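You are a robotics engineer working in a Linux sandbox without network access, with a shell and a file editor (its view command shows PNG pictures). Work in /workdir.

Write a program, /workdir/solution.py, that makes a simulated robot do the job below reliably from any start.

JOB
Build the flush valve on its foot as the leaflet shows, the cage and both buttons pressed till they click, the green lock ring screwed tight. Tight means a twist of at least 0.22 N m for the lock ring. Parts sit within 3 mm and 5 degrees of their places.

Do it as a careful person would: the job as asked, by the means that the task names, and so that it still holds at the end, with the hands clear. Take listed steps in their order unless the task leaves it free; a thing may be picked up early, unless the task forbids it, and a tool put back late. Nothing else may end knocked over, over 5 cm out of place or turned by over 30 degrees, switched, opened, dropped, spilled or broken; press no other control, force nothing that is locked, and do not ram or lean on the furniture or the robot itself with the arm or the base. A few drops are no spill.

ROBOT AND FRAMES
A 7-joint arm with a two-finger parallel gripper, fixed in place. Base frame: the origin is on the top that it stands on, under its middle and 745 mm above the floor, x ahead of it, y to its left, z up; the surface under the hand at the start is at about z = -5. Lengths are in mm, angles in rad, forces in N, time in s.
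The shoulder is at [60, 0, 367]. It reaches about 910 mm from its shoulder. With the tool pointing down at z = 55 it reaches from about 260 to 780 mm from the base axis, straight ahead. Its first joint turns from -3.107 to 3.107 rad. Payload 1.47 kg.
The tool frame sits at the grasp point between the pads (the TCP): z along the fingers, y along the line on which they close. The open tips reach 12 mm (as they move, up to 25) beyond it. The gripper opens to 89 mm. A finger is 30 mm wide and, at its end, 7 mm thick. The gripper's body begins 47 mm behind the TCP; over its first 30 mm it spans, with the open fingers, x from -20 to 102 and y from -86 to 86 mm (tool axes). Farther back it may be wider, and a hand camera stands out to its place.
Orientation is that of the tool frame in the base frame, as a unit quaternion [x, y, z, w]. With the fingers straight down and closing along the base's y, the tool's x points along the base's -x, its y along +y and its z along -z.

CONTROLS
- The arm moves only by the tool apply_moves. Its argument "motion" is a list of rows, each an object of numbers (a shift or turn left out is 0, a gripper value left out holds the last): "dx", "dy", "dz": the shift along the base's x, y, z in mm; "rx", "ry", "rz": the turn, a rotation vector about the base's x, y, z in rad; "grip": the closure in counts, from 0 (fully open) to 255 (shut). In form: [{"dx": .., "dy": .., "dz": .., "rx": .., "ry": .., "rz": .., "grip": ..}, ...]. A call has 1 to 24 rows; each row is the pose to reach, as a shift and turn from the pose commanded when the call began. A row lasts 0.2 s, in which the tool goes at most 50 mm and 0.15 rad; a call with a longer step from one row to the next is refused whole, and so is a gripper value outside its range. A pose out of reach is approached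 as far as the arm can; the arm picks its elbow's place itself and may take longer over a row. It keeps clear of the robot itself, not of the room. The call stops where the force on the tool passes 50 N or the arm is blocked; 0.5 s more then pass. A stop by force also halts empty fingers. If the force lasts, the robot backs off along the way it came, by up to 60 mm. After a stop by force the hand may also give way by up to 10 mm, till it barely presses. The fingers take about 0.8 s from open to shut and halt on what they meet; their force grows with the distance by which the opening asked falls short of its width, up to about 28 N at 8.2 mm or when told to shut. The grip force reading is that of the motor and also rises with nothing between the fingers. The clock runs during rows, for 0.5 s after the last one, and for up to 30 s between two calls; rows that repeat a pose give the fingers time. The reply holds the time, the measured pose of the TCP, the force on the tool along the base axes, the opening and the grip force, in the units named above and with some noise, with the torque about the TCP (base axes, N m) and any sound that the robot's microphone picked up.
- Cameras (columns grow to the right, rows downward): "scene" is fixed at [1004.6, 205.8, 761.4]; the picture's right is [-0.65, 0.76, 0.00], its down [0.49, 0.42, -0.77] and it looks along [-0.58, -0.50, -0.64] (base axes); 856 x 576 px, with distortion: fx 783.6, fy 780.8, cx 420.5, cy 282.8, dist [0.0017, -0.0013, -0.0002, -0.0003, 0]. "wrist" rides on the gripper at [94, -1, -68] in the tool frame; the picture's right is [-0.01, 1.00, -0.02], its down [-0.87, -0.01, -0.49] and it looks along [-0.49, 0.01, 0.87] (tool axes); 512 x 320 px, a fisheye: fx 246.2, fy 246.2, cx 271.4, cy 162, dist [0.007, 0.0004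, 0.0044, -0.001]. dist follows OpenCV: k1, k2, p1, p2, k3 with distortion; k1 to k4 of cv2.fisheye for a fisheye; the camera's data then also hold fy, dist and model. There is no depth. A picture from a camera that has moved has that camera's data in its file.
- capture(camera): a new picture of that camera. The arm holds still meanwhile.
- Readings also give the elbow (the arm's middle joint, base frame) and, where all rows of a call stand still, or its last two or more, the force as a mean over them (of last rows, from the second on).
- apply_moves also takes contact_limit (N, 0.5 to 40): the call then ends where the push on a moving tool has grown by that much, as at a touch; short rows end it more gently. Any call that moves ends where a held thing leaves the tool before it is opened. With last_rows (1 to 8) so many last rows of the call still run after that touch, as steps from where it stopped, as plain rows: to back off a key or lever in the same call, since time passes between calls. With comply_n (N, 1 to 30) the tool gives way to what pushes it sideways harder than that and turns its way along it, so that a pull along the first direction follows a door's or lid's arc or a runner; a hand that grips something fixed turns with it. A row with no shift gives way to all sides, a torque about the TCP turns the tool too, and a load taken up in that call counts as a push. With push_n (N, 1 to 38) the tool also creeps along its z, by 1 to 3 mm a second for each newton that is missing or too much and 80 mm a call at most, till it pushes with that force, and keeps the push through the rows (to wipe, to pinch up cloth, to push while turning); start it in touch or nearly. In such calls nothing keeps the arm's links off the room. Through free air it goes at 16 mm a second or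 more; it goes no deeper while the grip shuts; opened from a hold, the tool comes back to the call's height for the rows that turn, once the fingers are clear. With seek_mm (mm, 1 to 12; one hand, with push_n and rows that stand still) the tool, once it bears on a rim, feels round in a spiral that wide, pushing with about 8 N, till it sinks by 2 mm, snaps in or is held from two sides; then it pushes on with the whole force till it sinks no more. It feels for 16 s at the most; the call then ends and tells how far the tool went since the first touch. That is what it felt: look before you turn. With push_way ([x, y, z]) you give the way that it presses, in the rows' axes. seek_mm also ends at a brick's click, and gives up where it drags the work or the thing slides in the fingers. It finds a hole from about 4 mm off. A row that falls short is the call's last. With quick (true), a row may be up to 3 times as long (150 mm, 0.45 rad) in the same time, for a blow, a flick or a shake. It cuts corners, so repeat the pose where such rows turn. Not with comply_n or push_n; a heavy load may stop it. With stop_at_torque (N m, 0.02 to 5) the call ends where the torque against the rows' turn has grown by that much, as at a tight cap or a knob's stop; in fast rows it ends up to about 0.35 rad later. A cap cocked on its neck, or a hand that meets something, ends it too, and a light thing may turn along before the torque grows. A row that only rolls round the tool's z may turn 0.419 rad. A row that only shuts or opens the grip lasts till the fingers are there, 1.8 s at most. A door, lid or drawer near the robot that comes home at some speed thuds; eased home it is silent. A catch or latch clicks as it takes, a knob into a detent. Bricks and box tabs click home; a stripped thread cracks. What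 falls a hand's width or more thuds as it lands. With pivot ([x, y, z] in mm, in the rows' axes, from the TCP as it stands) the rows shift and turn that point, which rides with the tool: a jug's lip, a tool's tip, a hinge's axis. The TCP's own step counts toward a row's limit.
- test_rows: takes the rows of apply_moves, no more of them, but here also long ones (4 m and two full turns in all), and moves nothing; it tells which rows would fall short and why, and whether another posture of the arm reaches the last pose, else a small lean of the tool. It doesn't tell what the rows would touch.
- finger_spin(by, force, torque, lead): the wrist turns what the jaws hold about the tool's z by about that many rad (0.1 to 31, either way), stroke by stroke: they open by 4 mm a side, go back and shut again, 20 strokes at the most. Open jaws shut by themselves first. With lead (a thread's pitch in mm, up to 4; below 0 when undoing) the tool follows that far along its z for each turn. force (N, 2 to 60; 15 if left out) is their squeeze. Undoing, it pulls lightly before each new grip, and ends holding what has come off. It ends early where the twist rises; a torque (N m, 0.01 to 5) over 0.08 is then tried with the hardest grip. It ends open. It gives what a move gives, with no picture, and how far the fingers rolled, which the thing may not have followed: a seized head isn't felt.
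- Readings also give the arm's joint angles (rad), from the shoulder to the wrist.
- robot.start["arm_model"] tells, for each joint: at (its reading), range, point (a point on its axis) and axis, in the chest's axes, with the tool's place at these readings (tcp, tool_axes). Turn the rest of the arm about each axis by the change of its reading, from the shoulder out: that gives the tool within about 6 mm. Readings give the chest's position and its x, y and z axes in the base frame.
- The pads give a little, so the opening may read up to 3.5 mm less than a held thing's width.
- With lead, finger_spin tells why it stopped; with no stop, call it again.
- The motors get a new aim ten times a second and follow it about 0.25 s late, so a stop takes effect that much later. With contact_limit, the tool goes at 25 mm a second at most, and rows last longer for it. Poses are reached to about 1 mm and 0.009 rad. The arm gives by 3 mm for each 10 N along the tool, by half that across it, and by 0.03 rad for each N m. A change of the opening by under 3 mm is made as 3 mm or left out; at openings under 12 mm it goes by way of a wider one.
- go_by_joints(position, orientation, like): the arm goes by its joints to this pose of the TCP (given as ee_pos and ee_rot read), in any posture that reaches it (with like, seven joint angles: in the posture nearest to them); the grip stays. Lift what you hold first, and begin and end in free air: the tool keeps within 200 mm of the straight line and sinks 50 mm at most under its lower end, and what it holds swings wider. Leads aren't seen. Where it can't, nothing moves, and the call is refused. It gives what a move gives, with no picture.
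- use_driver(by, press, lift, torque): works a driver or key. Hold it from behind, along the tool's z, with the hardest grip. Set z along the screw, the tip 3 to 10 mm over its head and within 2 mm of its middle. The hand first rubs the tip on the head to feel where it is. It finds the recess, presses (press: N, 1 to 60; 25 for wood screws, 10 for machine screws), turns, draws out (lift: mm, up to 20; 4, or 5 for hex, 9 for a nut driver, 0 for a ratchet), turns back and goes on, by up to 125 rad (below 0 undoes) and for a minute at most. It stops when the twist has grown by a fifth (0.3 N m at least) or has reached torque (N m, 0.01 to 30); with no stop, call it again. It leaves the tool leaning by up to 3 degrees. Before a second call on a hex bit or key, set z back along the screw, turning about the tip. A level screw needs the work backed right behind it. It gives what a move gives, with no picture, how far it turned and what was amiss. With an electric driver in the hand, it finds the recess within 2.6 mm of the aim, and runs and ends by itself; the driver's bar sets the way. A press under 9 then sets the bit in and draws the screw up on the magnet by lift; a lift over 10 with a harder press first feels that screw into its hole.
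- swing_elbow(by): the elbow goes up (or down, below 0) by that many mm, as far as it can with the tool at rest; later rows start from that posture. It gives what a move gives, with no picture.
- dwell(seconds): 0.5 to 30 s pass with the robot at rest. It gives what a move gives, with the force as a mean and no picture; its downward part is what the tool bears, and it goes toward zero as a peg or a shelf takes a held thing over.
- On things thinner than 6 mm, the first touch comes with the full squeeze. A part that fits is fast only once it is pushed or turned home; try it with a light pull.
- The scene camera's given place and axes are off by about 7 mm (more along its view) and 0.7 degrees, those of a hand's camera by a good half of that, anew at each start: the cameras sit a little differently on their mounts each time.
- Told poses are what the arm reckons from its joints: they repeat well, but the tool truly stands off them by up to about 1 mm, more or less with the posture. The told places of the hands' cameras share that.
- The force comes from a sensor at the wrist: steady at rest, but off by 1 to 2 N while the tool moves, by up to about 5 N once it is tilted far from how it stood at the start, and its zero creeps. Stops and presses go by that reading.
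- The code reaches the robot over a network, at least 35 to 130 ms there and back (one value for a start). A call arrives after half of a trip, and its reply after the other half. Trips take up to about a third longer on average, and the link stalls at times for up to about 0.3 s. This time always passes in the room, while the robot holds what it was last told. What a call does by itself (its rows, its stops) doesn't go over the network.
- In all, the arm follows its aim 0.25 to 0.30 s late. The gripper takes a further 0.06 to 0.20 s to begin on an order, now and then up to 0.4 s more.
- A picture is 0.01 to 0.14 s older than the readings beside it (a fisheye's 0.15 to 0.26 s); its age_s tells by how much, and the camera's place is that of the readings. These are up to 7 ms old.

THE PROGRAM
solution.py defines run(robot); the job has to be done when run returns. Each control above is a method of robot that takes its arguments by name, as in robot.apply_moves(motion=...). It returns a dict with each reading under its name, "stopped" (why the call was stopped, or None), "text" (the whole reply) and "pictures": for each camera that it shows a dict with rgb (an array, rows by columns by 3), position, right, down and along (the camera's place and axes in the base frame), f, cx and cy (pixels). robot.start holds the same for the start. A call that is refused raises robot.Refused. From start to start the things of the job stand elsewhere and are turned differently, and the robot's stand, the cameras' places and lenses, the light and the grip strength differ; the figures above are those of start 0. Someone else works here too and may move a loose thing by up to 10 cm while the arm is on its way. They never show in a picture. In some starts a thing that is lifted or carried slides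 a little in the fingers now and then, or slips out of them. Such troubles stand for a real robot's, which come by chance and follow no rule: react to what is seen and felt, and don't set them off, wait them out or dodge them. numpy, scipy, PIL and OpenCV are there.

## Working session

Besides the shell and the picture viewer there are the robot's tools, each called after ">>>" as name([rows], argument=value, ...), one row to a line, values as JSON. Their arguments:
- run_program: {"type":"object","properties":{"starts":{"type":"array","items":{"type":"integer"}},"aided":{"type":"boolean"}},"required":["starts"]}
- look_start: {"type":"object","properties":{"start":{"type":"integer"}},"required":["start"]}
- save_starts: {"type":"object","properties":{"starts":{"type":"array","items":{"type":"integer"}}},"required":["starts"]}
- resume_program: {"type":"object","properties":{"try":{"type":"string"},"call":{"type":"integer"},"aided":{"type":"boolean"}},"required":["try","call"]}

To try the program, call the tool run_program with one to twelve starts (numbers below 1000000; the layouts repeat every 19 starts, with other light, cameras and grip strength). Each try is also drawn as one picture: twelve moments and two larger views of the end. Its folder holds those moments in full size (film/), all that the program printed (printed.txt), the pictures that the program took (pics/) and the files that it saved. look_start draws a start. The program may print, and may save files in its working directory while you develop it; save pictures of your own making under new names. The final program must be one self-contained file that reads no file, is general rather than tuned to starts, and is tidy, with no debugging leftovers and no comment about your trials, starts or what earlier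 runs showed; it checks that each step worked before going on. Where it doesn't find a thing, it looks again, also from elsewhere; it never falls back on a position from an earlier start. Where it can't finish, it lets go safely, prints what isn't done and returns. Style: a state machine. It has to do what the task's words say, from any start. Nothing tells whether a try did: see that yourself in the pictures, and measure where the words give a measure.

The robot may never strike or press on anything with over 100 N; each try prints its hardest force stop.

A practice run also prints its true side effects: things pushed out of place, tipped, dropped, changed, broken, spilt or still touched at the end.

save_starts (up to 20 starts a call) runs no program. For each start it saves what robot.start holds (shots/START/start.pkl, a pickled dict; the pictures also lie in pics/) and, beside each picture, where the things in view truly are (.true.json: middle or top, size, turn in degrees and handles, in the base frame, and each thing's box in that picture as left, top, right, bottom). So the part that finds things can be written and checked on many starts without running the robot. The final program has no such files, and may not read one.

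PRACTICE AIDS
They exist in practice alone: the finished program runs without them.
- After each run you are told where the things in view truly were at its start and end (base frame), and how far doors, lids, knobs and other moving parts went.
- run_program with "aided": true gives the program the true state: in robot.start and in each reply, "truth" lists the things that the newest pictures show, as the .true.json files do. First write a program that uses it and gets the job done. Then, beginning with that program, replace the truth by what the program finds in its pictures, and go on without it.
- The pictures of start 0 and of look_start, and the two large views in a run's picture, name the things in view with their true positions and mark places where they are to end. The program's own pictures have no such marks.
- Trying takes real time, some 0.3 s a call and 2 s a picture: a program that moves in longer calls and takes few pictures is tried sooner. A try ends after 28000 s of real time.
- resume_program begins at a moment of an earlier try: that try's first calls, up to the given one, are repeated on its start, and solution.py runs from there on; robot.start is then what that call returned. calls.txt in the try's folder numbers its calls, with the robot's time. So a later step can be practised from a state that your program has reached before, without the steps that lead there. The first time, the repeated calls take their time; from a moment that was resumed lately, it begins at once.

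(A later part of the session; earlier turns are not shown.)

```bash
cd /workdir && cat src/40_world.py dev/sab.py dev/harness.py dev/sol_dev.py; cat solution.py; cat sm lg
```

```text
class World:
    """What is known of where things are."""

    def __init__(self):
        self.table = -5.0
        self.places = {}
        self.doubt = {}
        self.overview = None
        self.pixels = {}
        self.refuted = []
        self.ground = [SHOULDER[:2]]

    def others(self, *left_out):
        return [(SHAPES[name], frame) for name, frame in self.places.items()
                if name not in left_out]

    def put(self, name, frame, doubt):
        self.places[name], self.doubt[name] = frame, doubt
        if doubt < 3 or name == "leaflet":
            self.ground.append(frame[:2, 3])

    def note(self, view, name, frame):
        self.put(name, frame, view.doubt(frame))
        if not view.fisheye:
            self.pixels[name] = view.project(apply(frame, SHAPES[name].middle))

    def refute(self, name):
        self.refuted.append((name, apply(self.places.pop(name), SHAPES[name].middle)))

    def gap(self, centres, radii, left_out=()):
        """For each row of balls, the least distance to the things on the table."""
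        things = [(SHAPES[name], frame, self.doubt[name]) for name, frame in self.places.items()
                  if name not in left_out]
        if "leaflet" in self.places:
            things.append((WALL, self.places["leaflet"], 0))
        least = np.full(centres.shape[:-1], 60.0)
        radii = np.broadcast_to(radii, least.shape)
        for shape, frame, doubt in things:
            near = norm(centres - apply(frame, shape.middle), axis=-1) < shape.span + radii + 60
            distance = shape.distance(frame, centres[near]) - radii[near] - doubt
            least[near] = np.minimum(least[near], distance)
        return least.min(-1)

    def free_spots(self, name, near):
        """A few roomy spots of bare table in easy reach, with a cost for each."""
        spots = np.array([(SHOULDER + reach * level(angle)) * (1, 1, 0) + self.table * UP
                          for reach in range(290, 590, 30) for angle in circle(90)])
        hull = cv2.convexHull(np.array(self.ground, np.float32))
        spots = spots[[cv2.pointPolygonTest(hull, spot[:2], True) > -60 for spot in spots]]
        columns = spots[:, None] + np.outer([10, 60, 110], UP)
        room = np.minimum(self.gap(columns, 55, [name]),
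                          PEDESTAL.distance(np.eye(4), columns).min(1) - 80)
        around = [reach * level(angle) for reach in (15, 30, 45, 60) for angle in circle(16)]
        patches = (spots[:, None] + around).reshape(-1, 3)
        view = self.overview
        clutter = np.maximum.reduce([norm(view.grain, axis=2), *view.colours.values()])
        clutter = cv2.remap(clutter, view.project(patches).astype(np.float32).reshape(len(spots), -1, 2),
                            None, cv2.INTER_LINEAR)
        clutter = np.where(view.shows(patches, self.others()).reshape(clutter.shape), clutter, 0.35)
        cost = (5 * ramp(-room, -45, 0) ** 2 + np.maximum(-room, 0) + 5 * clutter.mean(1)
                + (norm(spots - near, axis=1) + norm(spots - self.places["foot"][:3, 3], axis=1)) / 300)
        chosen = []
        for index in np.argsort(cost):
            if len(chosen) < 3 and all(norm(spots[index] - spots[i]) > 70 for i in chosen):
                chosen.append(index)
        return spots[chosen], cost[chosen] - cost.min()

    @staticmethod
    def turned(name, frame, angles):
        """The frame turned about the upright through the thing's middle."""
        if abs(frame[2, 2]) > 0.999 and name not in KEYED:
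            return [frame]
        middle = pose(apply(frame, SHAPES[name].middle))
        return [middle @ spin(angle) @ inv(middle) @ frame for angle in angles]

    @staticmethod
    def propped(view, name, frame, rise):
        """Ways to lie on or against something that look much like frame in the picture."""
        middle = apply(frame, SHAPES[name].middle)
        spot = view.on_level(view.project(middle), middle[2] + rise)[0]
        return [pose(spot, rot(tilt * level(angle))) @ pose(-middle) @ frame
                for tilt, angle in [(0, 0), *itertools.product((0.3, 0.6), circle(8))]]

    def lies_flat(self, name, frame):
        """Whether the thing rests on the table alone."""
        return any(abs(rest[2, 2] - frame[2, 2]) < 0.002
                   and abs(self.table + rest[2, 3] - frame[2, 3]) < 2 for rest in LOOKS[name].rests)

    def home_in(self, view, name, frames, reach):
        """How well the best place near these frames agrees with the picture, and that place."""
        shape, others = SHAPES[name], self.others(name)
        likeness, frame = match(view, shape, frames, reach, others)
        if likeness < 0.25:
            return 0.0, frame
        if name == "valve cage":
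            frame = match_roll(view, shape, frame, np.pi, others)
        frames = self.turned(name, frame, np.linspace(-0.12, 0.12, 7))
        likeness, frame = match(view, shape, frames, 8, others)
        free, roll = not self.lies_flat(name, frame), 0.05 * (name in KEYED)
        turns = [0.1 * free, 0.1 * free, roll] if abs(frame[2, 2]) > 0.7 else [roll, 0.1 * free, 0.5]
        fit = Fit(shape, frame, [view], [15, 15, 5 * free, *turns],
                  rot(UP * heading(frame[:3, 2])), others)
        refine([fit], (6, 5) * free + (4, 3, 2, 2) if view.fisheye else (2, 2))
        return likeness * ramp(fit.support, 0.15, 0.85) ** 0.7 * 0.9 ** free, fit.frame

    def search(self, view, name, pixels):
        """The best place for the thing near any of these pixels, in any way that it may rest."""
        shape, rests, found = SHAPES[name], LOOKS[name].rests, []
        for pixel, rest in itertools.product(pixels, rests):
            middle = apply(rest, shape.middle)
            spot = view.on_level(pixel, self.table + middle[2])[0]
            frames = self.turned(name, shifted(rest, spot - middle), circle(19))
            likeness, frame = match(view, shape, frames, 0.7 * shape.span + 8, self.others(name))
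            misses = sum(other == name and norm(apply(frame, shape.middle) - point) < 25
                         for other, point in self.refuted)
            odds = 0.75 ** misses * 0.88 ** (rest is not rests[0]) if view.doubt(frame) > 2 else 1
            found.append((likeness * odds, frame, odds))
        results = [(0.0, None)]
        for likeness, frame, odds in sorted(found, key=first, reverse=True)[:3]:
            score, frame = self.home_in(view, name, self.turned(name, frame, circle(36)), 12)
            results.append((score * odds, frame))
            if (name in SEATS and likeness > max(0.4, 0.7 * max(results, key=first)[0])
                    and score < 0.85 and self.gap(apply(frame, shape.points)[None], 0, [name]) < 3):
                for rise in (7, 18, 30):
                    score, seen = self.home_in(view, name, self.propped(view, name, frame, rise), 12)
                    results.append((score * odds, seen))
        return max(results, key=first)

    def share_seen(self, view, name):
        """How much of the thing, at its known place, the picture should show."""
        points = apply(self.places[name], SHAPES[name].points)
        return view.shows(points, self.others(name)).mean()

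    def find_leaflet(self, view):
        """Find the leaflet by the coloured patches of its drawings."""
        patches = apply(PAGE, [(0, y, z) for _, y, z in PRINT])
        paper = apply(PAGE, [(0, y, z) for y in (-200, -120, -40, 40, 120, 200)
                             for z in (10, 140, 295)])
        turns = np.array([rot(UP * angle) for angle in circle(180)])
        frames = []
        for (colour, _, _), patch in zip(PRINT, patches):
            mask = (view.colours[colour] > 0.5).astype(np.uint8)
            _, _, stats, centres = cv2.connectedComponentsWithStats(mask)
            for centre in centres[np.argsort(-stats[:, 4])[1:16]]:
                spot = view.on_level(centre, self.table + patch[2])[0]
                frames += [pose(spot - turn @ patch, turn) for turn in turns]
        if not frames:
            return False
        frames = np.array(frames)

        def sample(colour, points):
            world = np.einsum("nij,pj->npi", frames[:, :3, :3], points) + frames[:, None, :3, 3]
            image = cv2.GaussianBlur(view.colours[colour], (0, 0), 2)
            return cv2.remap(image, view.project(world).astype(np.float32), None,
                             cv2.INTER_LINEAR).mean(1)

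        score = np.mean([sample(p[0], patch[None]) for p, patch in zip(PRINT, patches)], axis=0)
        score *= np.sqrt(sample("white", paper))
        fit = Fit(SHAPES["leaflet"], frames[score.argmax()], [view], [9, 9, 0.3, 0, 0, 0.1])
        refine([fit], (6, 4, 3, 2))
        if score.max() > 0.33 and fit.support > 0.25:
            self.put("leaflet", shifted(fit.frame, UP * (self.table - fit.frame[2, 3])), 8)
        return "leaflet" in self.places

    def track(self, view, names, target=None):
        """Check the known ones of these things against the picture, the target most closely."""
        for name in [name for name in names if name in self.places]:
            frame = self.places[name]
            doubt, share = view.doubt(frame), self.share_seen(view, name)
            if share < 0.45 or (doubt > 2.8 and (view.fisheye or not self.lies_flat(name, frame))):
                continue
            best = self.home_in(view, name, [frame], 6 + 1.5 * max(doubt, self.doubt[name]))
            was = best[0]  #DBG
            if name == target or (best[0] < 0.5 and share > 0.75):
                score, seen = self.search(view, name, [view.project(apply(frame, SHAPES[name].middle))])
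                best = max(best, (score - 0.03, seen), key=first)
            score, seen = best
            log("track", "w" if view.fisheye else "s", name, "share", share, "was", was, "score", score, "at", apply(seen, SHAPES[name].middle), "up", seen[2, 2], "moved", apart(seen, frame)[0])  #DBG
            if score < 0.25:
                if share > 0.75:
                    self.refute(name)
            elif doubt < self.doubt[name] + 0.5 or apart(seen, frame)[0] > 2 * doubt:
                self.note(view, name, seen)

    def discover(self, view, names):
        """Look for those of these things whose place is unknown, the plainest first."""
        missing = [name for name in names if name not in self.places]
        for needed in (0.65, 0.45):
            for name in list(missing):
                pixels = blobs(view, LOOKS[name], self.table + 15, self.others(name))
                score, frame = self.search(view, name, pixels)
                if score < 0.4 or (view.fisheye and view.doubt(frame) > 4.5):
                    missing.remove(name)
                elif score > needed:
                    log("found", "w" if view.fisheye else "s", name, score, apply(frame, SHAPES[name].middle), frame[2, 2])  #DBG
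                    missing.remove(name)
                    self.note(view, name, frame)

    def seat(self, name):
        """Where the part belongs."""
        if name in SOCKETS:
            rise = SEATS[name].home - SEATS["button bracket"].home
            return self.places["button bracket"] @ pose([*SOCKETS[name], rise])
        return shifted(self.places["foot"], SEATS[name].home * UP)

    def over_seat(self, name, frame):
        return upright(frame) and norm((frame - self.seat(name))[:2, 3]) < 15

    def height_over_seat(self, view, name, needed):
        """How far above its seat the picture shows the part; None if it is not there."""
        shape, seat = SHAPES[name], self.seat(name)
        frames = [shifted(seat, rise * UP) for rise in np.arange(0, SEATS[name].travel, 3)]
        likeness, frame = match(view, shape, frames, 1)
        fits = [Fit(shape, start, [view], [0.3, 0.3, 5, 0, 0, 0.05 * (name in KEYED)], others=self.others(name))
                for start in (seat, shifted(seat, (frame - seat)[2, 3] * UP))]
        refine(fits)
        fit = max(fits, key=lambda fit: fit.support)
        log("on seat", name, likeness, fit.support, (fit.frame - seat)[:3, 3], fit.moved[5] * 57)  #DBG
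        return (fit.frame - seat)[2, 3] if min(likeness, 1.3 * fit.support) > needed else None

    def align(self, view):
        """Correct the fixed camera, and the rough places seen by it, from those known well."""
        middles = {name: apply(self.places[name], SHAPES[name].middle)
                   for name in self.pixels if name in self.places}
        sure = [name for name in middles if self.doubt[name] < 3]

        def misses(error):
            seen = [view.project(middles[name], view.told @ twist(error)) - self.pixels[name] for name in sure]
            return np.r_[np.ravel(seen), error / (1.4 * Mount.PLAY)]

        view.mount.error = least_squares(misses, view.mount.error, loss="soft_l1", x_scale="jac").x
        for name in set(middles) - set(sure):
            spot = view.on_level(self.pixels[name], middles[name][2])[0]
            self.put(name, shifted(self.places[name], spot - middles[name]), 8)
        self.find_leaflet(view)

    def centre_foot(self, views):
        """Make the foot's place and the mount of these views agree roughly."""
        shape, mount = SHAPES["foot"], views[0].mount
        frames = self.turned("foot", self.places["foot"], (-0.05, 0, 0.05))
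        middle = apply(self.places["foot"], shape.middle)
        pixels = [view.project(apply(match(view, shape, frames, 40)[1], shape.middle)) for view in views]

        def misses(guess):
            seen = [view.project(middle + [*guess[6:], 0], view.told @ twist(guess[:6])) for view in views]
            return np.r_[np.subtract(seen, pixels).ravel() / 2, guess[:6] / Mount.PLAY]

        guess = least_squares(misses, np.r_[mount.error, 0, 0], loss="soft_l1", x_scale="jac").x
        mount.error = guess[:6]
        self.put("foot", shifted(self.places["foot"], [*guess[6:], 0]), 2.5)

    def fit_foot(self, views, rise):
        """Fit the foot and the mount of these views; rise is the slack in the table's height."""
        mount, results = views[0].mount, []
        before = mount.error
        for angle in circle(4):
            mount.error = before
            fit = Fit(SHAPES["foot"], self.places["foot"] @ spin(angle), views,
                      [9, 9, rise, 0, 0, 0.2], others=self.others("foot"))
            refine([fit], (7, 5, 4, 3, 2, 2), mount)
            notch = Fit(NOTCH, fit.frame, views, np.zeros(6), others=[(fit.shape, fit.frame)])
            refine([notch], (2,))
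            results.append((fit.support + 0.2 * notch.support, fit.frame, mount.error))
        support, frame, mount.error = max(results, key=first)
        self.set_table(frame[2, 3])
        self.put("foot", frame, 0.5)
        log("foot", frame[:3, 3], np.degrees(heading(frame[:3, 0])), np.array([r[0] for r in results]), mount.error * [1, 1, 1, 57, 57, 57])  #DBG
        return support

    def set_table(self, height):
        for name, frame in self.places.items():
            self.places[name] = shifted(frame, (height - self.table) * UP)
        self.table = height


"""practice only: drops / flips parts on purpose to exercise the recovery"""
import harness,lib,os
from lib import *
def make(plan):
    def hook(job,st):
        rng=np.random.default_rng(int(os.getcwd().split('start')[-1])+int(os.path.basename(os.getcwd())[:3])); todo={k:list(v) for k,v in plan.items()}
        a,w,P=job.arm,job.world,job.planner; ocarry=job.carry; og=lib.grasps
        def nxt(): return next((v for k,v in todo.items() if k in job.part),[])
        def gr(name,place):
            G=list(og(name,place))
            return [g._replace(use='stand') for g in G if g.use=='fetch' and g.tool[2,0]>.7 and g.width==HOLDS_STANDING[name][1]] if nxt()[:1]==['flip'] else G
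        lib.grasps=gr
        def carry():
            L=nxt()
            if not L or (L[0]!='flip' and job.grasp.use!='mount'): return ocarry()
            act=L[0]
            if act=='flip':
                sp=w.free_spots(job.part,a.tool[:3,3])[0]
                T=[pose(s+62*UP,pointing(level(t),l)) for s in sp for t in circle(12) for l in (-1.55,1.55)]; T=[t for t in T if (t@job.grip)[2,2]<-.5]
                job.travel(T[P.prices([np.array(T)],60).argmin()])
            else:
                goal=P.goal(job.part,job.grasp,job.grip,a.tool)[1]
                job.travel(shifted(goal@inv(job.grip),(SEATS[job.part].travel+HOVER+10)*UP+act*level(rng.uniform(0,7))))
            L.pop(0); a.grip(min(88,a.opening+25)); a.grip(0); raise Trouble(f'SABOTAGE {act}')
        job.carry=carry; job.run()
    return lambda robot:harness.run(robot,hook=hook)
"""dev harness: logging, saved views, snapshots for resume"""
import lib,pickle,os,re,time,traceback
from lib import *
class Tap:
    def __init__(s,r): s.r=r; s.start=r.start; s.Refused=r.Refused; s.n=0; s.truth={}
    def __getattr__(s,k):
        if k.startswith('__'): raise AttributeError(k)
        def f(**kw):
            r=getattr(s.r,k)(**kw); s.n+=1
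            for t in r.get('truth') or []: s.truth[t['name']]=t
            if k not in('capture',):
                extra=[l for l in r['text'].split('\n') if not re.match(r'(clock|ee_pos|ee_rot|ft_force|ft_torque|opening|gripper_force|joint angles|elbow|chest|joints allow)',l)]
                extra=' / '.join(extra).replace("the force on the tool changed by as much as was asked; the commanded pose now lies on the row's line, as far along as the tool got",'TOUCH')
                a={x:y for x,y in kw.items() if x not in('motion','position','orientation','like','push_way')}
                if 'motion' in kw: a['n']=len(kw['motion']); a.update({x:y for x,y in kw['motion'][-1].items() if x=='grip'})
                lib.log('   #',s.n,k[:5],a,r.get('clock'),r.get('ee_pos'),'F',r.get('ft_force'),'o',r.get('opening'),extra)
            return r
        return f
def run(robot,resume=None,hook=None):
    lib._logf=open('log.txt','w'); tap=Tap(robot); job=Job(tap); olog=lib.log; os.makedirs('snap',exist_ok=True); os.makedirs('views',exist_ok=True)
    def state(): return dict(job={k:(tuple(v) if k=='grasp' and v else v) for k,v in vars(job).items() if k not in('arm','world','planner','carry')},world={k:v for k,v in vars(job.world).items() if k!='overview'},mounts={k:m.error for k,m in job.arm.mounts.items()},failures=job.planner.failures,arm={k:v for k,v in vars(job.arm).items() if k not in('robot','kinematics','mounts')})
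    def lg(*a):
        if a[0]=='==':
            pickle.dump(dict(state(),state=a[1]),open(f'snap/{tap.n}.pkl','wb')); a=(*a[:-1],'call',tap.n,'cpu',round(time.process_time()))
        olog(*a)
    lib.log=lg
    oinit=View.__init__; cnt=[0]
    def vinit(s,picture,mount,hiders=()):
        oinit(s,picture,mount,hiders); pickle.dump(dict(state(),pic=picture,truth=dict(tap.truth)),open(f'views/{tap.n}.pkl','wb')); olog('   view',tap.n,'wrist' if s.fisheye else 'scene')
        if job.grip is not None and job.part in tap.truth:
            t=tap.truth[job.part]; T=job.arm.tool@job.grip; olog('truth in hand',(t['centre']-apply(T,SHAPES[job.part].middle)).round(1),'tilt',t['tilt'],round(np.degrees(np.arccos(T[2,2].clip(-1,1)))))
    View.__init__=vinit
    st=None
    if resume:
        d=pickle.load(open(resume,'rb')); d['job'].pop('find_foot',0); vars(job).update(d['job']); vars(job.world).update(d['world']); job.planner.failures=d['failures']
        if job.grasp: job.grasp=Grasp(*job.grasp)
        for k,e in d['mounts'].items(): job.arm.mounts[k].error=e
        tap.n=int(os.path.basename(resume)[:-4]); job.world.overview=job.arm.view('scene'); st=getattr(job,d['state'])
    try:
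        if hook: hook(job,st)
        elif st: job.first=st; job.run()
        else: job.run()
    except Exception as e: olog(traceback.format_exc()); print("CRASH",repr(e)[:150])
    finally: pickle.dump(state(),open('end.pkl','wb'))
def start_for_resume(robot,i):
    """robot.start after a resume may lack the arm model or readings"""
    s=dict(robot.dwell(seconds=.5)); s['arm_model']=pickle.load(open(f'/workdir/shots/{i%19}/start.pkl','rb'))['arm_model']; robot.start=s
import sys; sys.path.insert(0,'/workdir/dev')
from harness import run
import sys; sys.path.insert(0,'/workdir/dev')
import sab
run=sab.make(dict(seal=['flip',30],tube=[40],float=[35],bracket=['flip',45],ring=[40],half=[20],full=[30]))
#!/bin/bash
# sm RUNGLOB : one line per pick
for R in $(ls -d /workdir/runs/$1); do echo "## $(basename $R)"
grep -E '^(TROUBLE|last|truth in|in hand|feel|seek|spin|touch|sockets|down|Trace|== pick|== verify|on seat|grasp)|heard' $R/log.txt | python3 -c "
import sys,re
out=[];g='';ver=0
for l in sys.stdin:
    l=l.strip(); n=[float(x) for x in re.findall(r'-?\d+\.?\d*',l)]
    if l.startswith('grasp'): g=re.sub(r'(valve|flush|button|overflow|lock) ','',l[6:l.index(' cost')]).replace('.40','').replace('.60','').replace('.80','')
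    elif l.startswith('== pick'): out.append('\n%d %s:'%(n[0],g))
    elif l.startswith('== verify'): ver=1
    elif l.startswith('last'): out.append('L%.2f'%n[-1])
    elif l.startswith('truth'):
        if max(map(abs,n[:3]))>2 or abs(n[3]-n[4])>2: out.append('TRUE(%.0f %.0f %.0f t%d)'%(*n[:3],n[3]-n[4]))
    elif l.startswith('in hand'): out.append('H%.2f/%.2f'%(n[0],n[4])+(' SLID(%.0f,%.0f)'%(n[5],n[6]) if 'SLID' in l else ''))
    elif l[:4] in('feel','seek','touc','down'): out.append('%s%.1f'%(l[0],n[-1]))
    elif l.startswith('spin'): out.append('spin%.1f'%n[2]+('T' if 'torque asked' in l else '' if 'None' in l else l[25:]))
    elif l.startswith('on seat'):
        if ver or n[0]>.3: out.append('V%.2f/%.2f/%.1f'%(n[0],n[1],n[4]))
        ver=0
    elif l.startswith('sockets'): out.append('S%.2f/%.1f'%(n[1],n[-1]))
    elif 'heard' in l: out.append(re.search(r'heard: (\w+)',l)[1]+(str(int(n[1])) if 'push_n' in l else ''))
    else: out.append('\n   !'+re.sub(r'\[.*?\] ','',l[8:])[:110])
print(' '.join(out)[1:])
"; done
#!/bin/bash
# lg RUNGLOB [egrep pattern to keep] : condensed log
R=$(ls -d /workdir/runs/$1 | tail -1)
if [ -n "$2" ]; then grep -E "$2" $R/log.txt | cut -c1-${3:-260}; else grep -E -v '^   (view|quarter)|^way|^track|^found|^   # [0-9]+ (apply|go_by) \{(.n.: [0-9]+|.contact_limit.*|)(, .grip.: [0-9]+)?\} .* o [0-9.]+ (mean force: \[[^]]*\]|stopped in row [0-9]+: TOUCH)?$' $R/log.txt | sed 's/; the commanded pose is now the measured one//; s/the tool went since the first touch/went/; s/it sank and bears again, or is held from two sides/SANK/; s/, .push_way.: \[0, 0, -1\]//' | cut -c1-260; fi
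```

```bash
cd /workdir && cat src/20_shapes.py src/30_view.py src/35_fit.py
```

```text
# ------------------------------------------------------------------ shapes

def stations(low, high, gap=2.5):
    count = max(1, int((high - low) / gap + 0.13))
    return low + (np.arange(count) + 0.5) * (high - low) / count


class Round:
    """A cylinder or tube along z."""

    def __init__(self, colour, radius, z0, z1, bore=0.0, at=(0, 0)):
        self.colour, self.radius, self.z0, self.z1, self.bore = colour, radius, z0, z1, bore
        self.at = np.array([*at, 0.0])

    def hit(self, eye, rays, shrink):
        """How far each ray runs before it meets the solid."""
        eye = eye - self.at
        a = rays[:, 0] ** 2 + rays[:, 1] ** 2 + 1e-12
        middle = -(rays[:, :2] @ eye[:2]) / a
        miss = eye[:2] @ eye[:2] - a * middle ** 2
        outer = np.sqrt(np.maximum((self.radius - shrink) ** 2 - miss, 0) / a)
        t0 = (self.z0 + shrink - eye[2]) / (rays[:, 2] + 1e-12)
        t1 = (self.z1 - shrink - eye[2]) / (rays[:, 2] + 1e-12)
        near = np.maximum(np.minimum(t0, t1), middle - outer)
        far = np.minimum(np.maximum(t0, t1), middle + outer)
        if self.bore:
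            inner = np.sqrt(np.maximum((self.bore + shrink) ** 2 - miss, 0) / a)
            near = np.where(abs(near - middle) < inner, middle + inner, near)
        return np.where((near < far) & (far > 0), near, np.inf)

    def edges(self, eye):
        """Points on the rims and on the outline seen from eye, with their tangents."""
        for radius in filter(None, (self.radius, self.bore)):
            angle = circle(int(12 + 2 * radius + 0.37))
            out = np.c_[np.cos(angle), np.sin(angle), 0 * angle]
            for z in (self.z0, self.z1):
                yield self.at + radius * out + z * UP, np.c_[-out[:, 1], out[:, 0], 0 * angle]
        toward = (eye - self.at)[:2]
        spread = np.arccos(min(1.0, self.radius / (norm(toward) + 1e-9)))
        z = stations(self.z0, self.z1)[:, None]
        for side in (-spread, spread):
            yield self.at + self.radius * level(heading(toward) + side) + z * UP, 0 * z + UP

    def distance(self, points):
        r = np.hypot(points[..., 0] - self.at[0], points[..., 1] - self.at[1]) - self.radius
        z = np.maximum(self.z0 - points[..., 2], points[..., 2] - self.z1)
        return np.hypot(np.maximum(r, 0), np.maximum(z, 0)) + np.minimum(np.maximum(r, z), 0)


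class Block:
    """A box, given by its spans along the axes of a frame."""

    def __init__(self, colour, x, y, z, frame=None):
        self.colour = colour
        self.low, self.high = np.array([x, y, z], float).T
        self.frame = np.eye(4) if frame is None else frame
        self.back = inv(self.frame)

    def hit(self, eye, rays, shrink):
        eye, rays = apply(self.back, eye), rays @ self.frame[:3, :3] + 1e-12
        t0, t1 = (self.low + shrink - eye) / rays, (self.high - shrink - eye) / rays
        near, far = np.minimum(t0, t1).max(1), np.maximum(t0, t1).min(1)
        return np.where((near < far) & (far > 0), near, np.inf)

    def edges(self, eye):
        for axis in range(3):
            length = self.high[axis] - self.low[axis]
            run = stations(self.low[axis], self.high[axis], max(2.5, length / 40))
            others = [i for i in range(3) if i != axis]
            corners = list(itertools.product(*zip(self.low[others], self.high[others])))
            points = np.zeros((4 * len(run), 3))
            points[:, axis] = np.tile(run, 4)
            points[:, others] = np.repeat(corners, len(run), 0)
            yield apply(self.frame, points), 0 * points + self.frame[:3, axis]

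    def distance(self, points):
        points = apply(self.back, points)
        out = np.maximum(self.low - points, points - self.high)
        return norm(np.maximum(out, 0), axis=-1) + np.minimum(out.max(-1), 0)


class Shape:
    """A rigid thing made of coloured solids."""

    def __init__(self, *solids):
        self.solids = solids
        points = self.edges(np.array([1e3, 0, 0]))[0]
        self.low, self.high = points.min(0), points.max(0)
        self.middle = (self.low + self.high) / 2
        self.span = norm(points - self.middle, axis=1).max()
        self.points = points[::3]

    def edges(self, eye):
        points, tangents = zip(*(edge for solid in self.solids for edge in solid.edges(eye)))
        return np.concatenate(points), np.concatenate(tangents)

    def hits(self, frame, eye, rays, shrink=0.0):
        """Ray lengths to each solid (rows), with the shape placed at frame."""
        back = inv(frame)
        eye, rays = apply(back, eye), rays @ back[:3, :3].T
        return np.array([solid.hit(eye, rays, shrink) for solid in self.solids])

    def outline(self, frame, eye):
        """Edge points and tangents (own frame), and how plainly each shows from eye."""
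        points, tangents = self.edges(apply(inv(frame), eye))
        sight = apply(frame, points) - eye
        behind = self.hits(frame, eye, unit(sight), 0.1).min(0) - norm(sight, axis=1)
        return points, tangents, (behind > 0) * np.where(behind > 2.5, 1.0, 0.55)

    def distance(self, frame, points):
        points = (points - frame[:3, 3]) @ frame[:3, :3]
        return np.min([solid.distance(points) for solid in self.solids], axis=0)


# ------------------------------------------------------------------ vision

def camera_frame(picture):
    u, _, v = np.linalg.svd(np.c_[picture["right"], picture["down"], picture["along"]])
    return pose(picture["position"], u @ v)


class Mount:
    """How far a camera truly sits from its told place."""

    PLAY = np.array([5, 5, 10, 0.01, 0.01, 0.01])

    def __init__(self):
        self.error = np.zeros(6)


class View:
    """One picture with its camera; hiders are the robot's own (shape, frame) pairs."""

    def __init__(self, picture, mount, hiders=()):
        self.rgb = np.asarray(picture["rgb"], np.float32)
        self.told, self.mount, self.hiders = camera_frame(picture), mount, list(hiders)
        self.focal = np.array([picture["f"], picture.get("fy", picture["f"])])
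        self.centre = np.array([picture["cx"], picture["cy"]])
        self.fisheye = picture.get("model") == "fisheye"
        self.dist = np.array(picture.get("dist", np.zeros(5)), float)
        self.size = np.array(self.rgb.shape[1::-1])
        self.masks = {}
        opponent = np.array([[0.3, 0.5, 0.2], [1.0, -1.0, 0.0], [0.5, 0.5, -1.0]], np.float32)
        self.tones = cv2.GaussianBlur(self.rgb, (0, 0), 0.6) @ opponent.T

    @property
    def frame(self):
        return self.told @ twist(self.mount.error)

    def doubt(self, frame):
        """How far off, in mm, a place may be that was measured in this picture."""
        return norm(frame[:3, 3] - self.frame[:3, 3]) / 150

    def project(self, points, frame=None):
        frame = self.frame if frame is None else frame
        local = (np.asarray(points, float) - frame[:3, 3]) @ frame[:3, :3]
        x, y, z = np.moveaxis(local, -1, 0)
        k = self.dist
        if self.fisheye:
            r = np.hypot(x, y) + 1e-9
            angle = np.arctan2(r, z)
            gain = angle * np.polyval([*k[3::-1], 1], np.minimum(angle, 1.3) ** 2) / r
            u, v = x * gain, y * gain
        else:
            x, y = x / np.maximum(z, 1), y / np.maximum(z, 1)
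            r2 = np.minimum(x * x + y * y, 2)
            gain = np.polyval([k[4], k[1], k[0], 1], r2)
            u = x * gain + 2 * k[2] * x * y + k[3] * (r2 + 2 * x * x)
            v = y * gain + 2 * k[3] * x * y + k[2] * (r2 + 2 * y * y)
        return np.stack([u, v], -1) * self.focal + self.centre

    def rays(self, pixels):
        flat = ((np.asarray(pixels, float) - self.centre) / self.focal).reshape(-1, 1, 2)
        undo = cv2.fisheye.undistortPoints if self.fisheye else cv2.undistortPoints
        flat = undo(flat, np.eye(3), self.dist)[:, 0]
        return unit(np.c_[flat, np.ones(len(flat))]) @ self.frame[:3, :3].T

    def on_level(self, pixels, height, up=UP):
        """Where the rays of these pixels come down to that height."""
        eye, rays = self.frame[:3, 3], self.rays(pixels)
        return eye + rays * ((height - eye @ up) / np.minimum(rays @ up, -1e-3))[:, None]

    def inside(self, pixels, margin=3):
        good = ((pixels > margin) & (pixels < self.size - 1 - margin)).all(-1)
        if self.fisheye:
            good &= norm((pixels - self.centre) / self.focal, axis=-1) < 1.0
        return good

    def shows(self, points, others=()):
        """Which points lie in the picture and are hidden by nothing that is known."""
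        eye = self.frame[:3, 3]
        reach, rays = norm(points - eye, axis=1), unit(points - eye)
        good = self.inside(self.project(points))
        for shape, frame in (*others, *self.hiders):
            good[good] = shape.hits(frame, eye, rays[good], -0.5).min(0) > reach[good] - 2
        return good

    def outline(self, shape, frame, others=()):
        """Like Shape.outline, without what is hidden or outside the picture."""
        points, tangents, plain = shape.outline(frame, self.frame[:3, 3])
        plain[plain > 0] *= self.shows(apply(frame, points[plain > 0]), others)
        return points, tangents, plain

    def find_edges(self, points, tangents, reach):
        """For each model point: the likeliest picture edge across it, its normal and weight."""
        pixels = self.project(points)
        along = unit(self.project(points + 0.2 * tangents) - pixels)
        normal = along[:, ::-1] * [1, -1]
        offsets = np.arange(-reach - 1, reach + 1.1, 0.5)
        grid = pixels[:, None] + offsets[:, None] * normal[:, None]
        profile = sum(cv2.remap(self.tones, (grid + s * along[:, None]).astype(np.float32), None,
                                cv2.INTER_CUBIC, borderMode=cv2.BORDER_REPLICATE)
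                      for s in (-1.2, 0, 1.2)) / 3
        slope = norm(profile[:, 2:] - profile[:, :-2], axis=2)
        before, peak, after = slope[:, :-2], slope[:, 1:-1], slope[:, 2:]
        floor = 3.0 + 0.02 * profile[:, 2:-2, 0]
        merit = np.sqrt(ramp(peak / floor, 0.8, 7)) * (peak >= before) * (peak > after)
        best = np.arange(len(points)), (merit * np.exp(-(offsets[2:-2] / reach) ** 2)).argmax(1)
        bend = np.minimum(before[best] - 2 * peak[best] + after[best], -1e-6)
        offset = offsets[2:-2][best[1]] + np.clip((before[best] - after[best]) / bend, -1, 1) / 4
        return pixels + offset[:, None] * normal, normal, merit[best]

    def colours(self):
        """How much each pixel looks like each of the parts' colours, from 0 to 1."""
        rgb = cv2.GaussianBlur(self.rgb, (0, 0), 0.8)
        light, logs = rgb.mean(2), np.log(rgb + 8)
        red, blue = logs[..., 0] - logs[..., 1], logs[..., 2] - logs[..., 1]
        tint, warmth = np.dstack([red, blue]), red - blue
        rows, columns = np.mgrid[2:self.size[1]:6, 2:self.size[0]:6].reshape(2, -1)
        spots = self.on_level(np.c_[columns, rows], 0)
        lit = light[rows, columns] > 70
        near = lit & (norm(spots - SHOULDER * [1, 1, 0], axis=1) < 900) & (spots[:, 0] > 0)
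        tints, warmths = tint[rows, columns], warmth[rows, columns]
        near = near if near.sum() > 200 else np.ones_like(near)
        wood = near & (warmths >= np.percentile(warmths[near], 85) * 0.72 - 1e-3)
        table = np.median(tints[wood], 0)
        pale = lit & (warmths < 0.5 * (table[0] - table[1])) & (norm(tints, axis=1) < 0.18)
        white = np.median(tints[pale], 0) if pale.sum() > 150 else 0.12 * table
        paleness = (table - tint) @ (table - white) / max(norm(table - white) ** 2, 0.01)
        shade = light / np.median(light[rows, columns][wood])
        bare = (ramp(-abs(paleness), -0.85, -0.6) * (shade > 0.6)).astype(np.float32)
        sheen = cv2.blur(bare * paleness, (91, 91)) / (cv2.blur(bare, (91, 91)) + 0.05)
        paleness = (paleness - sheen) / np.maximum(1 - sheen, 0.6)
        red, blue = red - white[0], blue - white[1]
        maps = {"red": ramp(red + np.minimum(blue, 0) / 3, 0.42, 0.62),
                "blue": ramp(blue - red, 0.2, 0.45) * ramp(blue, -0.05, 0.1),
                "green": ramp(-red, 0.06, 0.22) * ramp(-blue, -0.05, 0.1),
                "yellow": ramp(table[1] - white[1] - blue, 0.3, 0.6) * ramp(shade, 0.15, 0.3)}
        plain = 1 - np.maximum.reduce([maps[name] for name in ("red", "blue", "green")])
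        neutral = ramp(paleness, 0.3, 0.65) * plain
        maps["yellow"] *= plain
        maps["black"] = plain * np.maximum(ramp(-shade, -0.5, -0.28),
                                           neutral * ramp(-shade, -0.8, -0.55))
        maps["grey"] = np.maximum(neutral, 0.5 * plain * ramp(-shade, -0.35, -0.2))
        maps["white"] = np.maximum(neutral * ramp(shade, 0.35, 0.7),
                                   ramp(paleness, 0.15, 0.4) * ramp(shade, 1.15, 1.3) * plain)
        rings = [cv2.circle(np.zeros((33, 33), np.uint8), (16, 16), r, 1) for r in (7, 11, 16)]
        around = np.max([cv2.erode(light, ring) for ring in rings], axis=0)
        maps["hole"] = ramp(1 - light / (around + 1), 0.15, 0.4) * ramp(around, 50, 80)
        return {name: value.astype(np.float32) for name, value in maps.items()}

    def grain(self):
        """The edge direction at each pixel, as a doubled angle, scaled by the edge's strength."""
        dx = cv2.Sobel(self.tones, cv2.CV_32F, 1, 0) / 8
        dy = cv2.Sobel(self.tones, cv2.CV_32F, 0, 1) / 8
        field = np.dstack([(dx * dx - dy * dy).sum(2), (2 * dx * dy).sum(2)])
        field = cv2.GaussianBlur(field, (0, 0), 0.8)
        strength = np.sqrt(norm(field, axis=2)) / (2.5 + 0.015 * self.tones[..., 0])
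        return (unit(field) * ramp(strength, 0.6, 2)[..., None]).astype(np.float32)

    def covered(self, others):
        """Which pixels show the robot or one of these known things."""
        eye, key = self.frame[:3, 3], self.frame.tobytes()
        if key not in self.masks:
            rows, columns = np.mgrid[0:self.size[1]:2, 0:self.size[0]:2]
            self.masks = {key: self.rays(np.dstack([columns, rows]) + 0.5).reshape(*rows.shape, 3)}
        rays = self.masks[key]
        total = np.zeros(rays.shape[:2], bool)
        for shape, frame in (*others, *self.hiders):
            key = shape, frame.tobytes()
            if key not in self.masks:
                toward = apply(frame, shape.middle) - eye
                gap = toward @ toward - (shape.span + 4) ** 2
                mask = rays @ toward > (np.sqrt(gap) if gap > 0 else -np.inf)
                hits = shape.hits(frame, eye, rays[mask], -2.0)
                mask[mask] = np.isfinite(hits[[s.colour != "wood" for s in shape.solids]]).any(0)
                self.masks[key] = mask
            total |= self.masks[key]
        return cv2.resize(total.astype(np.float32), tuple(self.size))


class Fit:
    """A shape to be fitted to views; slack is how freely it may shift and turn in axes."""

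    def __init__(self, shape, frame, views, slack, axes=None, others=()):
        self.shape, self.frame, self.views, self.others = shape, frame, views, others
        self.slack = np.array(slack, float) + 1e-5
        self.axes = np.eye(3) if axes is None else axes
        self.moved = np.zeros(6)
        self.support = self.seen = 0.0

    @property
    def pivot(self):
        return apply(self.frame, self.shape.middle * UP)

    def move(self, step):
        self.moved += step
        about = pose(self.pivot, self.axes)
        self.frame = about @ twist(step) @ inv(about) @ self.frame


def refine(fits, reaches=(5, 4, 3, 2, 2), mount=None):
    """Pull the shapes' edges onto the pictures' edges; a given mount is corrected along."""
    slack = np.concatenate([Mount.PLAY] + [fit.slack for fit in fits])
    for reach in reaches:
        rows, gaps, weights = [], [], []
        for number, fit in enumerate(fits, 1):
            fit.seen = agreed = 0.0
            for view in fit.views:
                points, tangents, plain = view.outline(fit.shape, fit.frame, fit.others)
                shown = plain > 0
                if shown.sum() < 6:
                    continue
                points = apply(fit.frame, points[shown])
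                edge, normal, merit = view.find_edges(
                    points, tangents[shown] @ fit.frame[:3, :3].T, reach)
                pixels = view.project(points + np.eye(4, 3, -1)[:, None] * 0.01)
                slope = ((pixels[1:] - pixels[0]) * normal).sum(2).T / 0.01
                row = np.zeros((len(points), len(slack)))
                row[:, 6 * number:6 * number + 6] = np.c_[
                    slope @ fit.axes, np.cross(points - fit.pivot, slope) @ fit.axes]
                if view.mount is mount:
                    eye, axes = view.frame[:3, 3], view.frame[:3, :3]
                    row[:, :6] = -np.c_[slope @ axes, np.cross(points - eye, slope) @ axes]
                rows.append(row)
                gaps.append(((edge - pixels[0]) * normal).sum(1))
                weights.append((merit * plain[shown]) ** 2)
                fit.seen += (plain ** 2).sum()
                agreed += (plain[shown] ** 2 * ramp(merit, 0, 0.6))[abs(gaps[-1]) < 1.2].sum()
            fit.support = agreed / max(fit.seen, 10)
        if not rows:
            return
        rows, gaps, weights = map(np.concatenate, (rows, gaps, weights))
        moved = np.concatenate([mount.error if mount else np.zeros(6)] + [f.moved for f in fits])
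        step = np.zeros(len(slack))
        for scale in (1.0, 0.5, 0.3):
            trust = weights / (1 + ((gaps - rows @ step) / (scale * reach)) ** 2)
            step = np.linalg.solve(rows.T @ (rows * trust[:, None]) + np.diag(slack ** -2.0),
                                   rows.T @ (gaps * trust) - moved / slack ** 2)
        if mount:
            mount.error = mount.error + step[:6]
        for fit, part in zip(fits, step[6:].reshape(-1, 6)):
            fit.move(part)


def match(view, shape, frames, reach, others=(), up=UP):
    """Slide the shape's colours and edges, in each of frames, over the picture by up to
    reach mm. Gives the best likeness (1 at most) and that frame, shifted on its level."""
    eye, middle = view.frame[:3, 3], apply(frames[0], shape.middle)
    pixel = view.project(middle)
    if not view.inside(pixel, -15):
        return 0.0, frames[0]
    scale = view.focal[0] / max(norm(middle - eye), 2 * shape.span)
    stride = max(1.0, shape.span * scale / 24)
    half, slide = int(1.2 * shape.span * scale / stride) + 5, int(reach * scale / stride) + 1
    steps = np.arange(-half - slide, half + slide + 1) * stride
    grid = (np.dstack(np.meshgrid(steps, steps)) + pixel).astype(np.float32)
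    rays = view.rays(grid[slide:-slide, slide:-slide])

    def cut(image):
        return cv2.remap(image, grid, None, cv2.INTER_LINEAR)

    def overlap(image, stencil):
        return cv2.matchTemplate(image, stencil.astype(np.float32), cv2.TM_CCORR)

    free = (1 - cut(view.covered(others))) * view.inside(grid, 0)
    names = sorted({solid.colour for solid in shape.solids} - {"wood"})
    labels = np.array([[*names, "wood"].index(solid.colour) for solid in shape.solids])
    maps = [cut(view.colours[name]) * free for name in names]
    grain = cut(cv2.GaussianBlur(view.grain, (0, 0), 0.7 * stride)) * (0.9 + 0.3 * stride)
    grain = (grain * (free / np.maximum(norm(grain, axis=2), 1))[..., None]).astype(np.float32)
    best = 0.0, frames[0]
    for frame in frames:
        hits = shape.hits(frame, eye, rays)
        drawn = np.where(np.isfinite(hits.min(0)), labels[hits.argmin(0)], len(names))
        drawn = drawn.reshape(2 * half + 1, -1)
        body = (drawn < len(names)).astype(np.uint8)
        halo = cv2.dilate(body, np.ones((7, 7))) - cv2.dilate(body, np.ones((3, 3)))
        areas = np.array([overlap(free, drawn == i).clip(0.1) for i in range(len(names))])
        filled = np.array([overlap(image, drawn == i) for i, image in enumerate(maps)])
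        fill = (filled * areas ** -0.4).sum(0) / (areas ** 0.6).sum(0)
        spill = overlap(maps[areas.sum((1, 2)).argmax()], halo) / (overlap(free, halo) + 1)

        points, tangents, plain = shape.outline(frame, eye)
        points, tangents, plain = points[plain > 0], tangents[plain > 0], plain[plain > 0]
        spots, ahead = view.project(apply(frame, [points, points + 0.2 * tangents]))
        angle = 2 * heading((ahead - spots).T)
        columns, rows = ((spots - pixel) / stride + half).round().clip(0, 2 * half).astype(int).T
        lines = np.zeros((*drawn.shape, 3))
        lines[rows, columns] = np.c_[-np.cos(angle), -np.sin(angle), 1 + 0 * angle] * plain[:, None]
        edges = overlap(grain, lines[..., :2]) / (overlap(free, lines[..., 2]) + 3)

        likeness = np.sqrt(np.maximum(fill - 0.6 * spill, 0) * ramp(edges, 0, 0.85)
                           * ramp(areas.sum(0) / (body.sum() + 1), 0.05, 0.8))
        row, column = np.unravel_index(likeness.argmax(), likeness.shape)
        if likeness[row, column] > best[0]:
            seen = pixel + stride * (np.array([column, row]) - slide)
            shift = view.on_level(seen, middle @ up, up)[0] - middle
            best = float(likeness[row, column]), shifted(frame, shift)
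    return best


def match_roll(view, shape, frame, most, others=()):
    """The frame, rolled about its own axis by up to most rad to suit the picture."""
    for angles in (np.linspace(-most, most, 3 + 2 * int(most / 0.3)), np.linspace(-0.12, 0.12, 7)):
        best = match(view, shape, [frame @ spin(angle) for angle in angles], 3, others)[1]
        frame = pose(frame[:3, 3], best[:3, :3])
    return frame


def find_in_hand(view, name, tool, expected, bias):
    """Fit a held part. It may have slid between the pads; bias favours that it has not."""
    shape, across = SHAPES[name], tool[:3, 1]

    def fitted(frame, slack, reaches):
        axis = frame[:3, 2]
        side = unit(np.cross(across, axis))
        fit = Fit(shape, frame, [view], [*slack, 0.03 * (name in KEYED)],
                  np.c_[side, np.cross(axis, side), axis])
        refine([fit], reaches)
        return fit

    def rolled(frame, most):
        return match_roll(view, shape, frame, most) if name == "valve cage" else frame

    def merit(fit):
        slide = apply(fit.frame @ inv(expected), pads[:3, 3]) - pads[:3, 3]
        tilt = fit.frame[:3, 2] - expected[:3, 2]
        return fit.support - 0.2 * norm(tilt) - 0.15 * np.tanh(norm(slide) / 6)

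    plain = fitted(rolled(expected, 0.1), [1, 1, 0.05, 0, 0.001], (5, 4, 3, 2, 2))
    pads, found = pose(apply(tool, 16 * UP)), []
    facing = unit(view.frame[:3, 3] - apply(expected, shape.middle))
    for angle in np.arange(-6, 7) * 0.09:
        frame = pads @ pose(axes=rot(across * angle)) @ inv(pads) @ expected
        found.append(match(view, shape, [frame, shifted(frame, -8 * UP)], 20, up=facing))
    frames = [plain.frame] + [frame for _, frame in sorted(found, key=first, reverse=True)[:5]]
    frames += [rolled(frame, np.pi) for frame in frames[:3]]
    slid = max((fitted(frame, [4, 2, 4, 0.005, 0.2], (9, 7, 5, 4, 3, 2, 2)) for frame in frames),
               key=merit)
    log("in hand", plain.support, np.r_[plain.moved[:2], 57 * heading((inv(expected) @ plain.frame)[:3, 0])], "slid", merit(slid), np.array([norm((slid.frame - expected)[:3, 3]), 57 * norm((slid.frame - expected)[:3, 2])]), "SLID" * int(merit(slid) > max(0.33, (1 + bias) * plain.support + 0.3 * bias)))  #DBG
    if merit(slid) > max(0.33, (1 + bias) * plain.support + 0.3 * bias):
        return slid
    plain.move(np.r_[-plain.moved[:3].clip(-1.5, 1.5) / 2, 0, 0, 0])
    return plain


def blobs(view, look, z, others):
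    """Pixels of the ten plainest patches at height z that have a thing's colour and size."""
    steps = np.arange(-950, 950, look.size / 2.5)
    spots = np.dstack(np.meshgrid(steps[steps > -350], steps, z)) + SHOULDER * [1, 1, 0]
    pixels = view.project(spots).astype(np.float32)
    image = cv2.blur(view.colours[look.colour] * (1 - view.covered(others)), (3, 3))
    chart = cv2.remap(image, pixels, None, cv2.INTER_LINEAR, borderMode=cv2.BORDER_REPLICATE)
    chart = cv2.GaussianBlur(chart, (0, 0), 1.5)
    around = np.sort([np.roll(chart, (7 * level(angle)[:2]).round().astype(int), (0, 1))
                      for angle in circle(10)], axis=0)
    patch = chart - around[3:9].mean(0)
    peaks = (patch >= cv2.dilate(patch, np.ones((7, 7)))) & (patch > 0.1) & view.inside(pixels)
    peaks &= norm(spots - SHOULDER, axis=2) < 1000
    return pixels[peaks][np.argsort(-patch[peaks])[:10]]
```

```bash
cd /workdir && ./build && grep -n "log(" solution.py | grep -v "np.log"; nproc; ls runs | tail -12
```

```text
1790 solution.py
2
024_start8
024_start9
025_start10
025_start11
025_start12
025_start3
025_start6
025_start8
026_start13
026_start14
027_start13
027_start14
```

>>> run_program(starts=[32])

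```text
start 32: the program ran to its end; ended at 640 s after 268 calls; force stops 0; side effects: none; picture: runs/028_start32/film.png
truly, at the start (base frame, mm): valve seal middle [483.0, -274.0, -2.0], turned 99.0 degrees; overflow tube middle [267.0, -31.0, 43.0], turned -170.0 degrees; float middle [371.0, -45.0, 4.0], turned -62.0 degrees; button bracket middle [215.0, -240.0, 0.0], turned -161.0 degrees; valve cage middle [155.0, -279.0, 17.0], turned -6.0 degrees; lock ring middle [510.0, -106.0, 2.0], turned 86.0 degrees; full flush button middle [601.0, -289.0, -2.0], turned 144.0 degrees; half flush button middle [633.0, -25.0, -4.0], turned -28.0 degrees; button stand middle [595.0, -218.0, 3.0], turned -153.0 degrees
truly, at the end (base frame, mm): valve seal middle [335.0, -174.0, 30.0], turned 102.0 degrees; overflow tube middle [335.0, -175.0, 78.0], turned -169.0 degrees; button bracket middle [335.0, -162.0, 104.0], turned 179.0 degrees; valve cage middle [335.0, -172.0, 68.0], turned -180.0 degrees; lock ring middle [335.0, -175.0, 115.0], turned 76.0 degrees; full flush button middle [347.0, -131.0, 130.0], turned 4.0 degrees; half flush button middle [324.0, -130.0, 130.0], turned 19.0 degrees; leaflet middle [375.0, -447.0, 123.0], turned 179.0 degrees; button stand middle [595.0, -218.0, 3.0], turned -153.0 degrees
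insert: the arm fell short
screw: the lock ring has not come tight
The flush valve is built.
```

```bash
cd /workdir && ls runs/028_start32; grep -n -B6 -A8 finger_spin runs/028_start32/calls.txt | cut -c1-200 | head -90
```

```text
calls.txt
film
film.png
pics
printed.txt
solution.py
183-183 404.6 s apply_moves
184-184 405.9 s apply_moves
185-185 409.8 s apply_moves
186-186 411.0 s apply_moves
187-187 412.1 s apply_moves
188-188 413.8 s apply_moves
189:189 451.4 s finger_spin
190-190 453.5 s dwell
191-191 454.8 s apply_moves
192-192 456.8 s apply_moves
193-193 457.0 s capture
194-194 457.2 s capture
195-195 459.0 s apply_moves
196-196 460.1 s apply_moves
197-197 460.2 s capture
--
201-201 469.4 s apply_moves
202-202 469.5 s capture
203-203 471.4 s apply_moves
204-204 472.7 s apply_moves
205-205 473.8 s apply_moves
206-206 475.4 s apply_moves
207:207 523.9 s finger_spin
208-208 525.1 s apply_moves
209-209 527.2 s apply_moves
210-210 527.3 s capture
211-211 530.5 s apply_moves
212-212 530.6 s capture
213-213 534.5 s apply_moves
214-214 534.7 s capture
215-215 534.9 s capture
```

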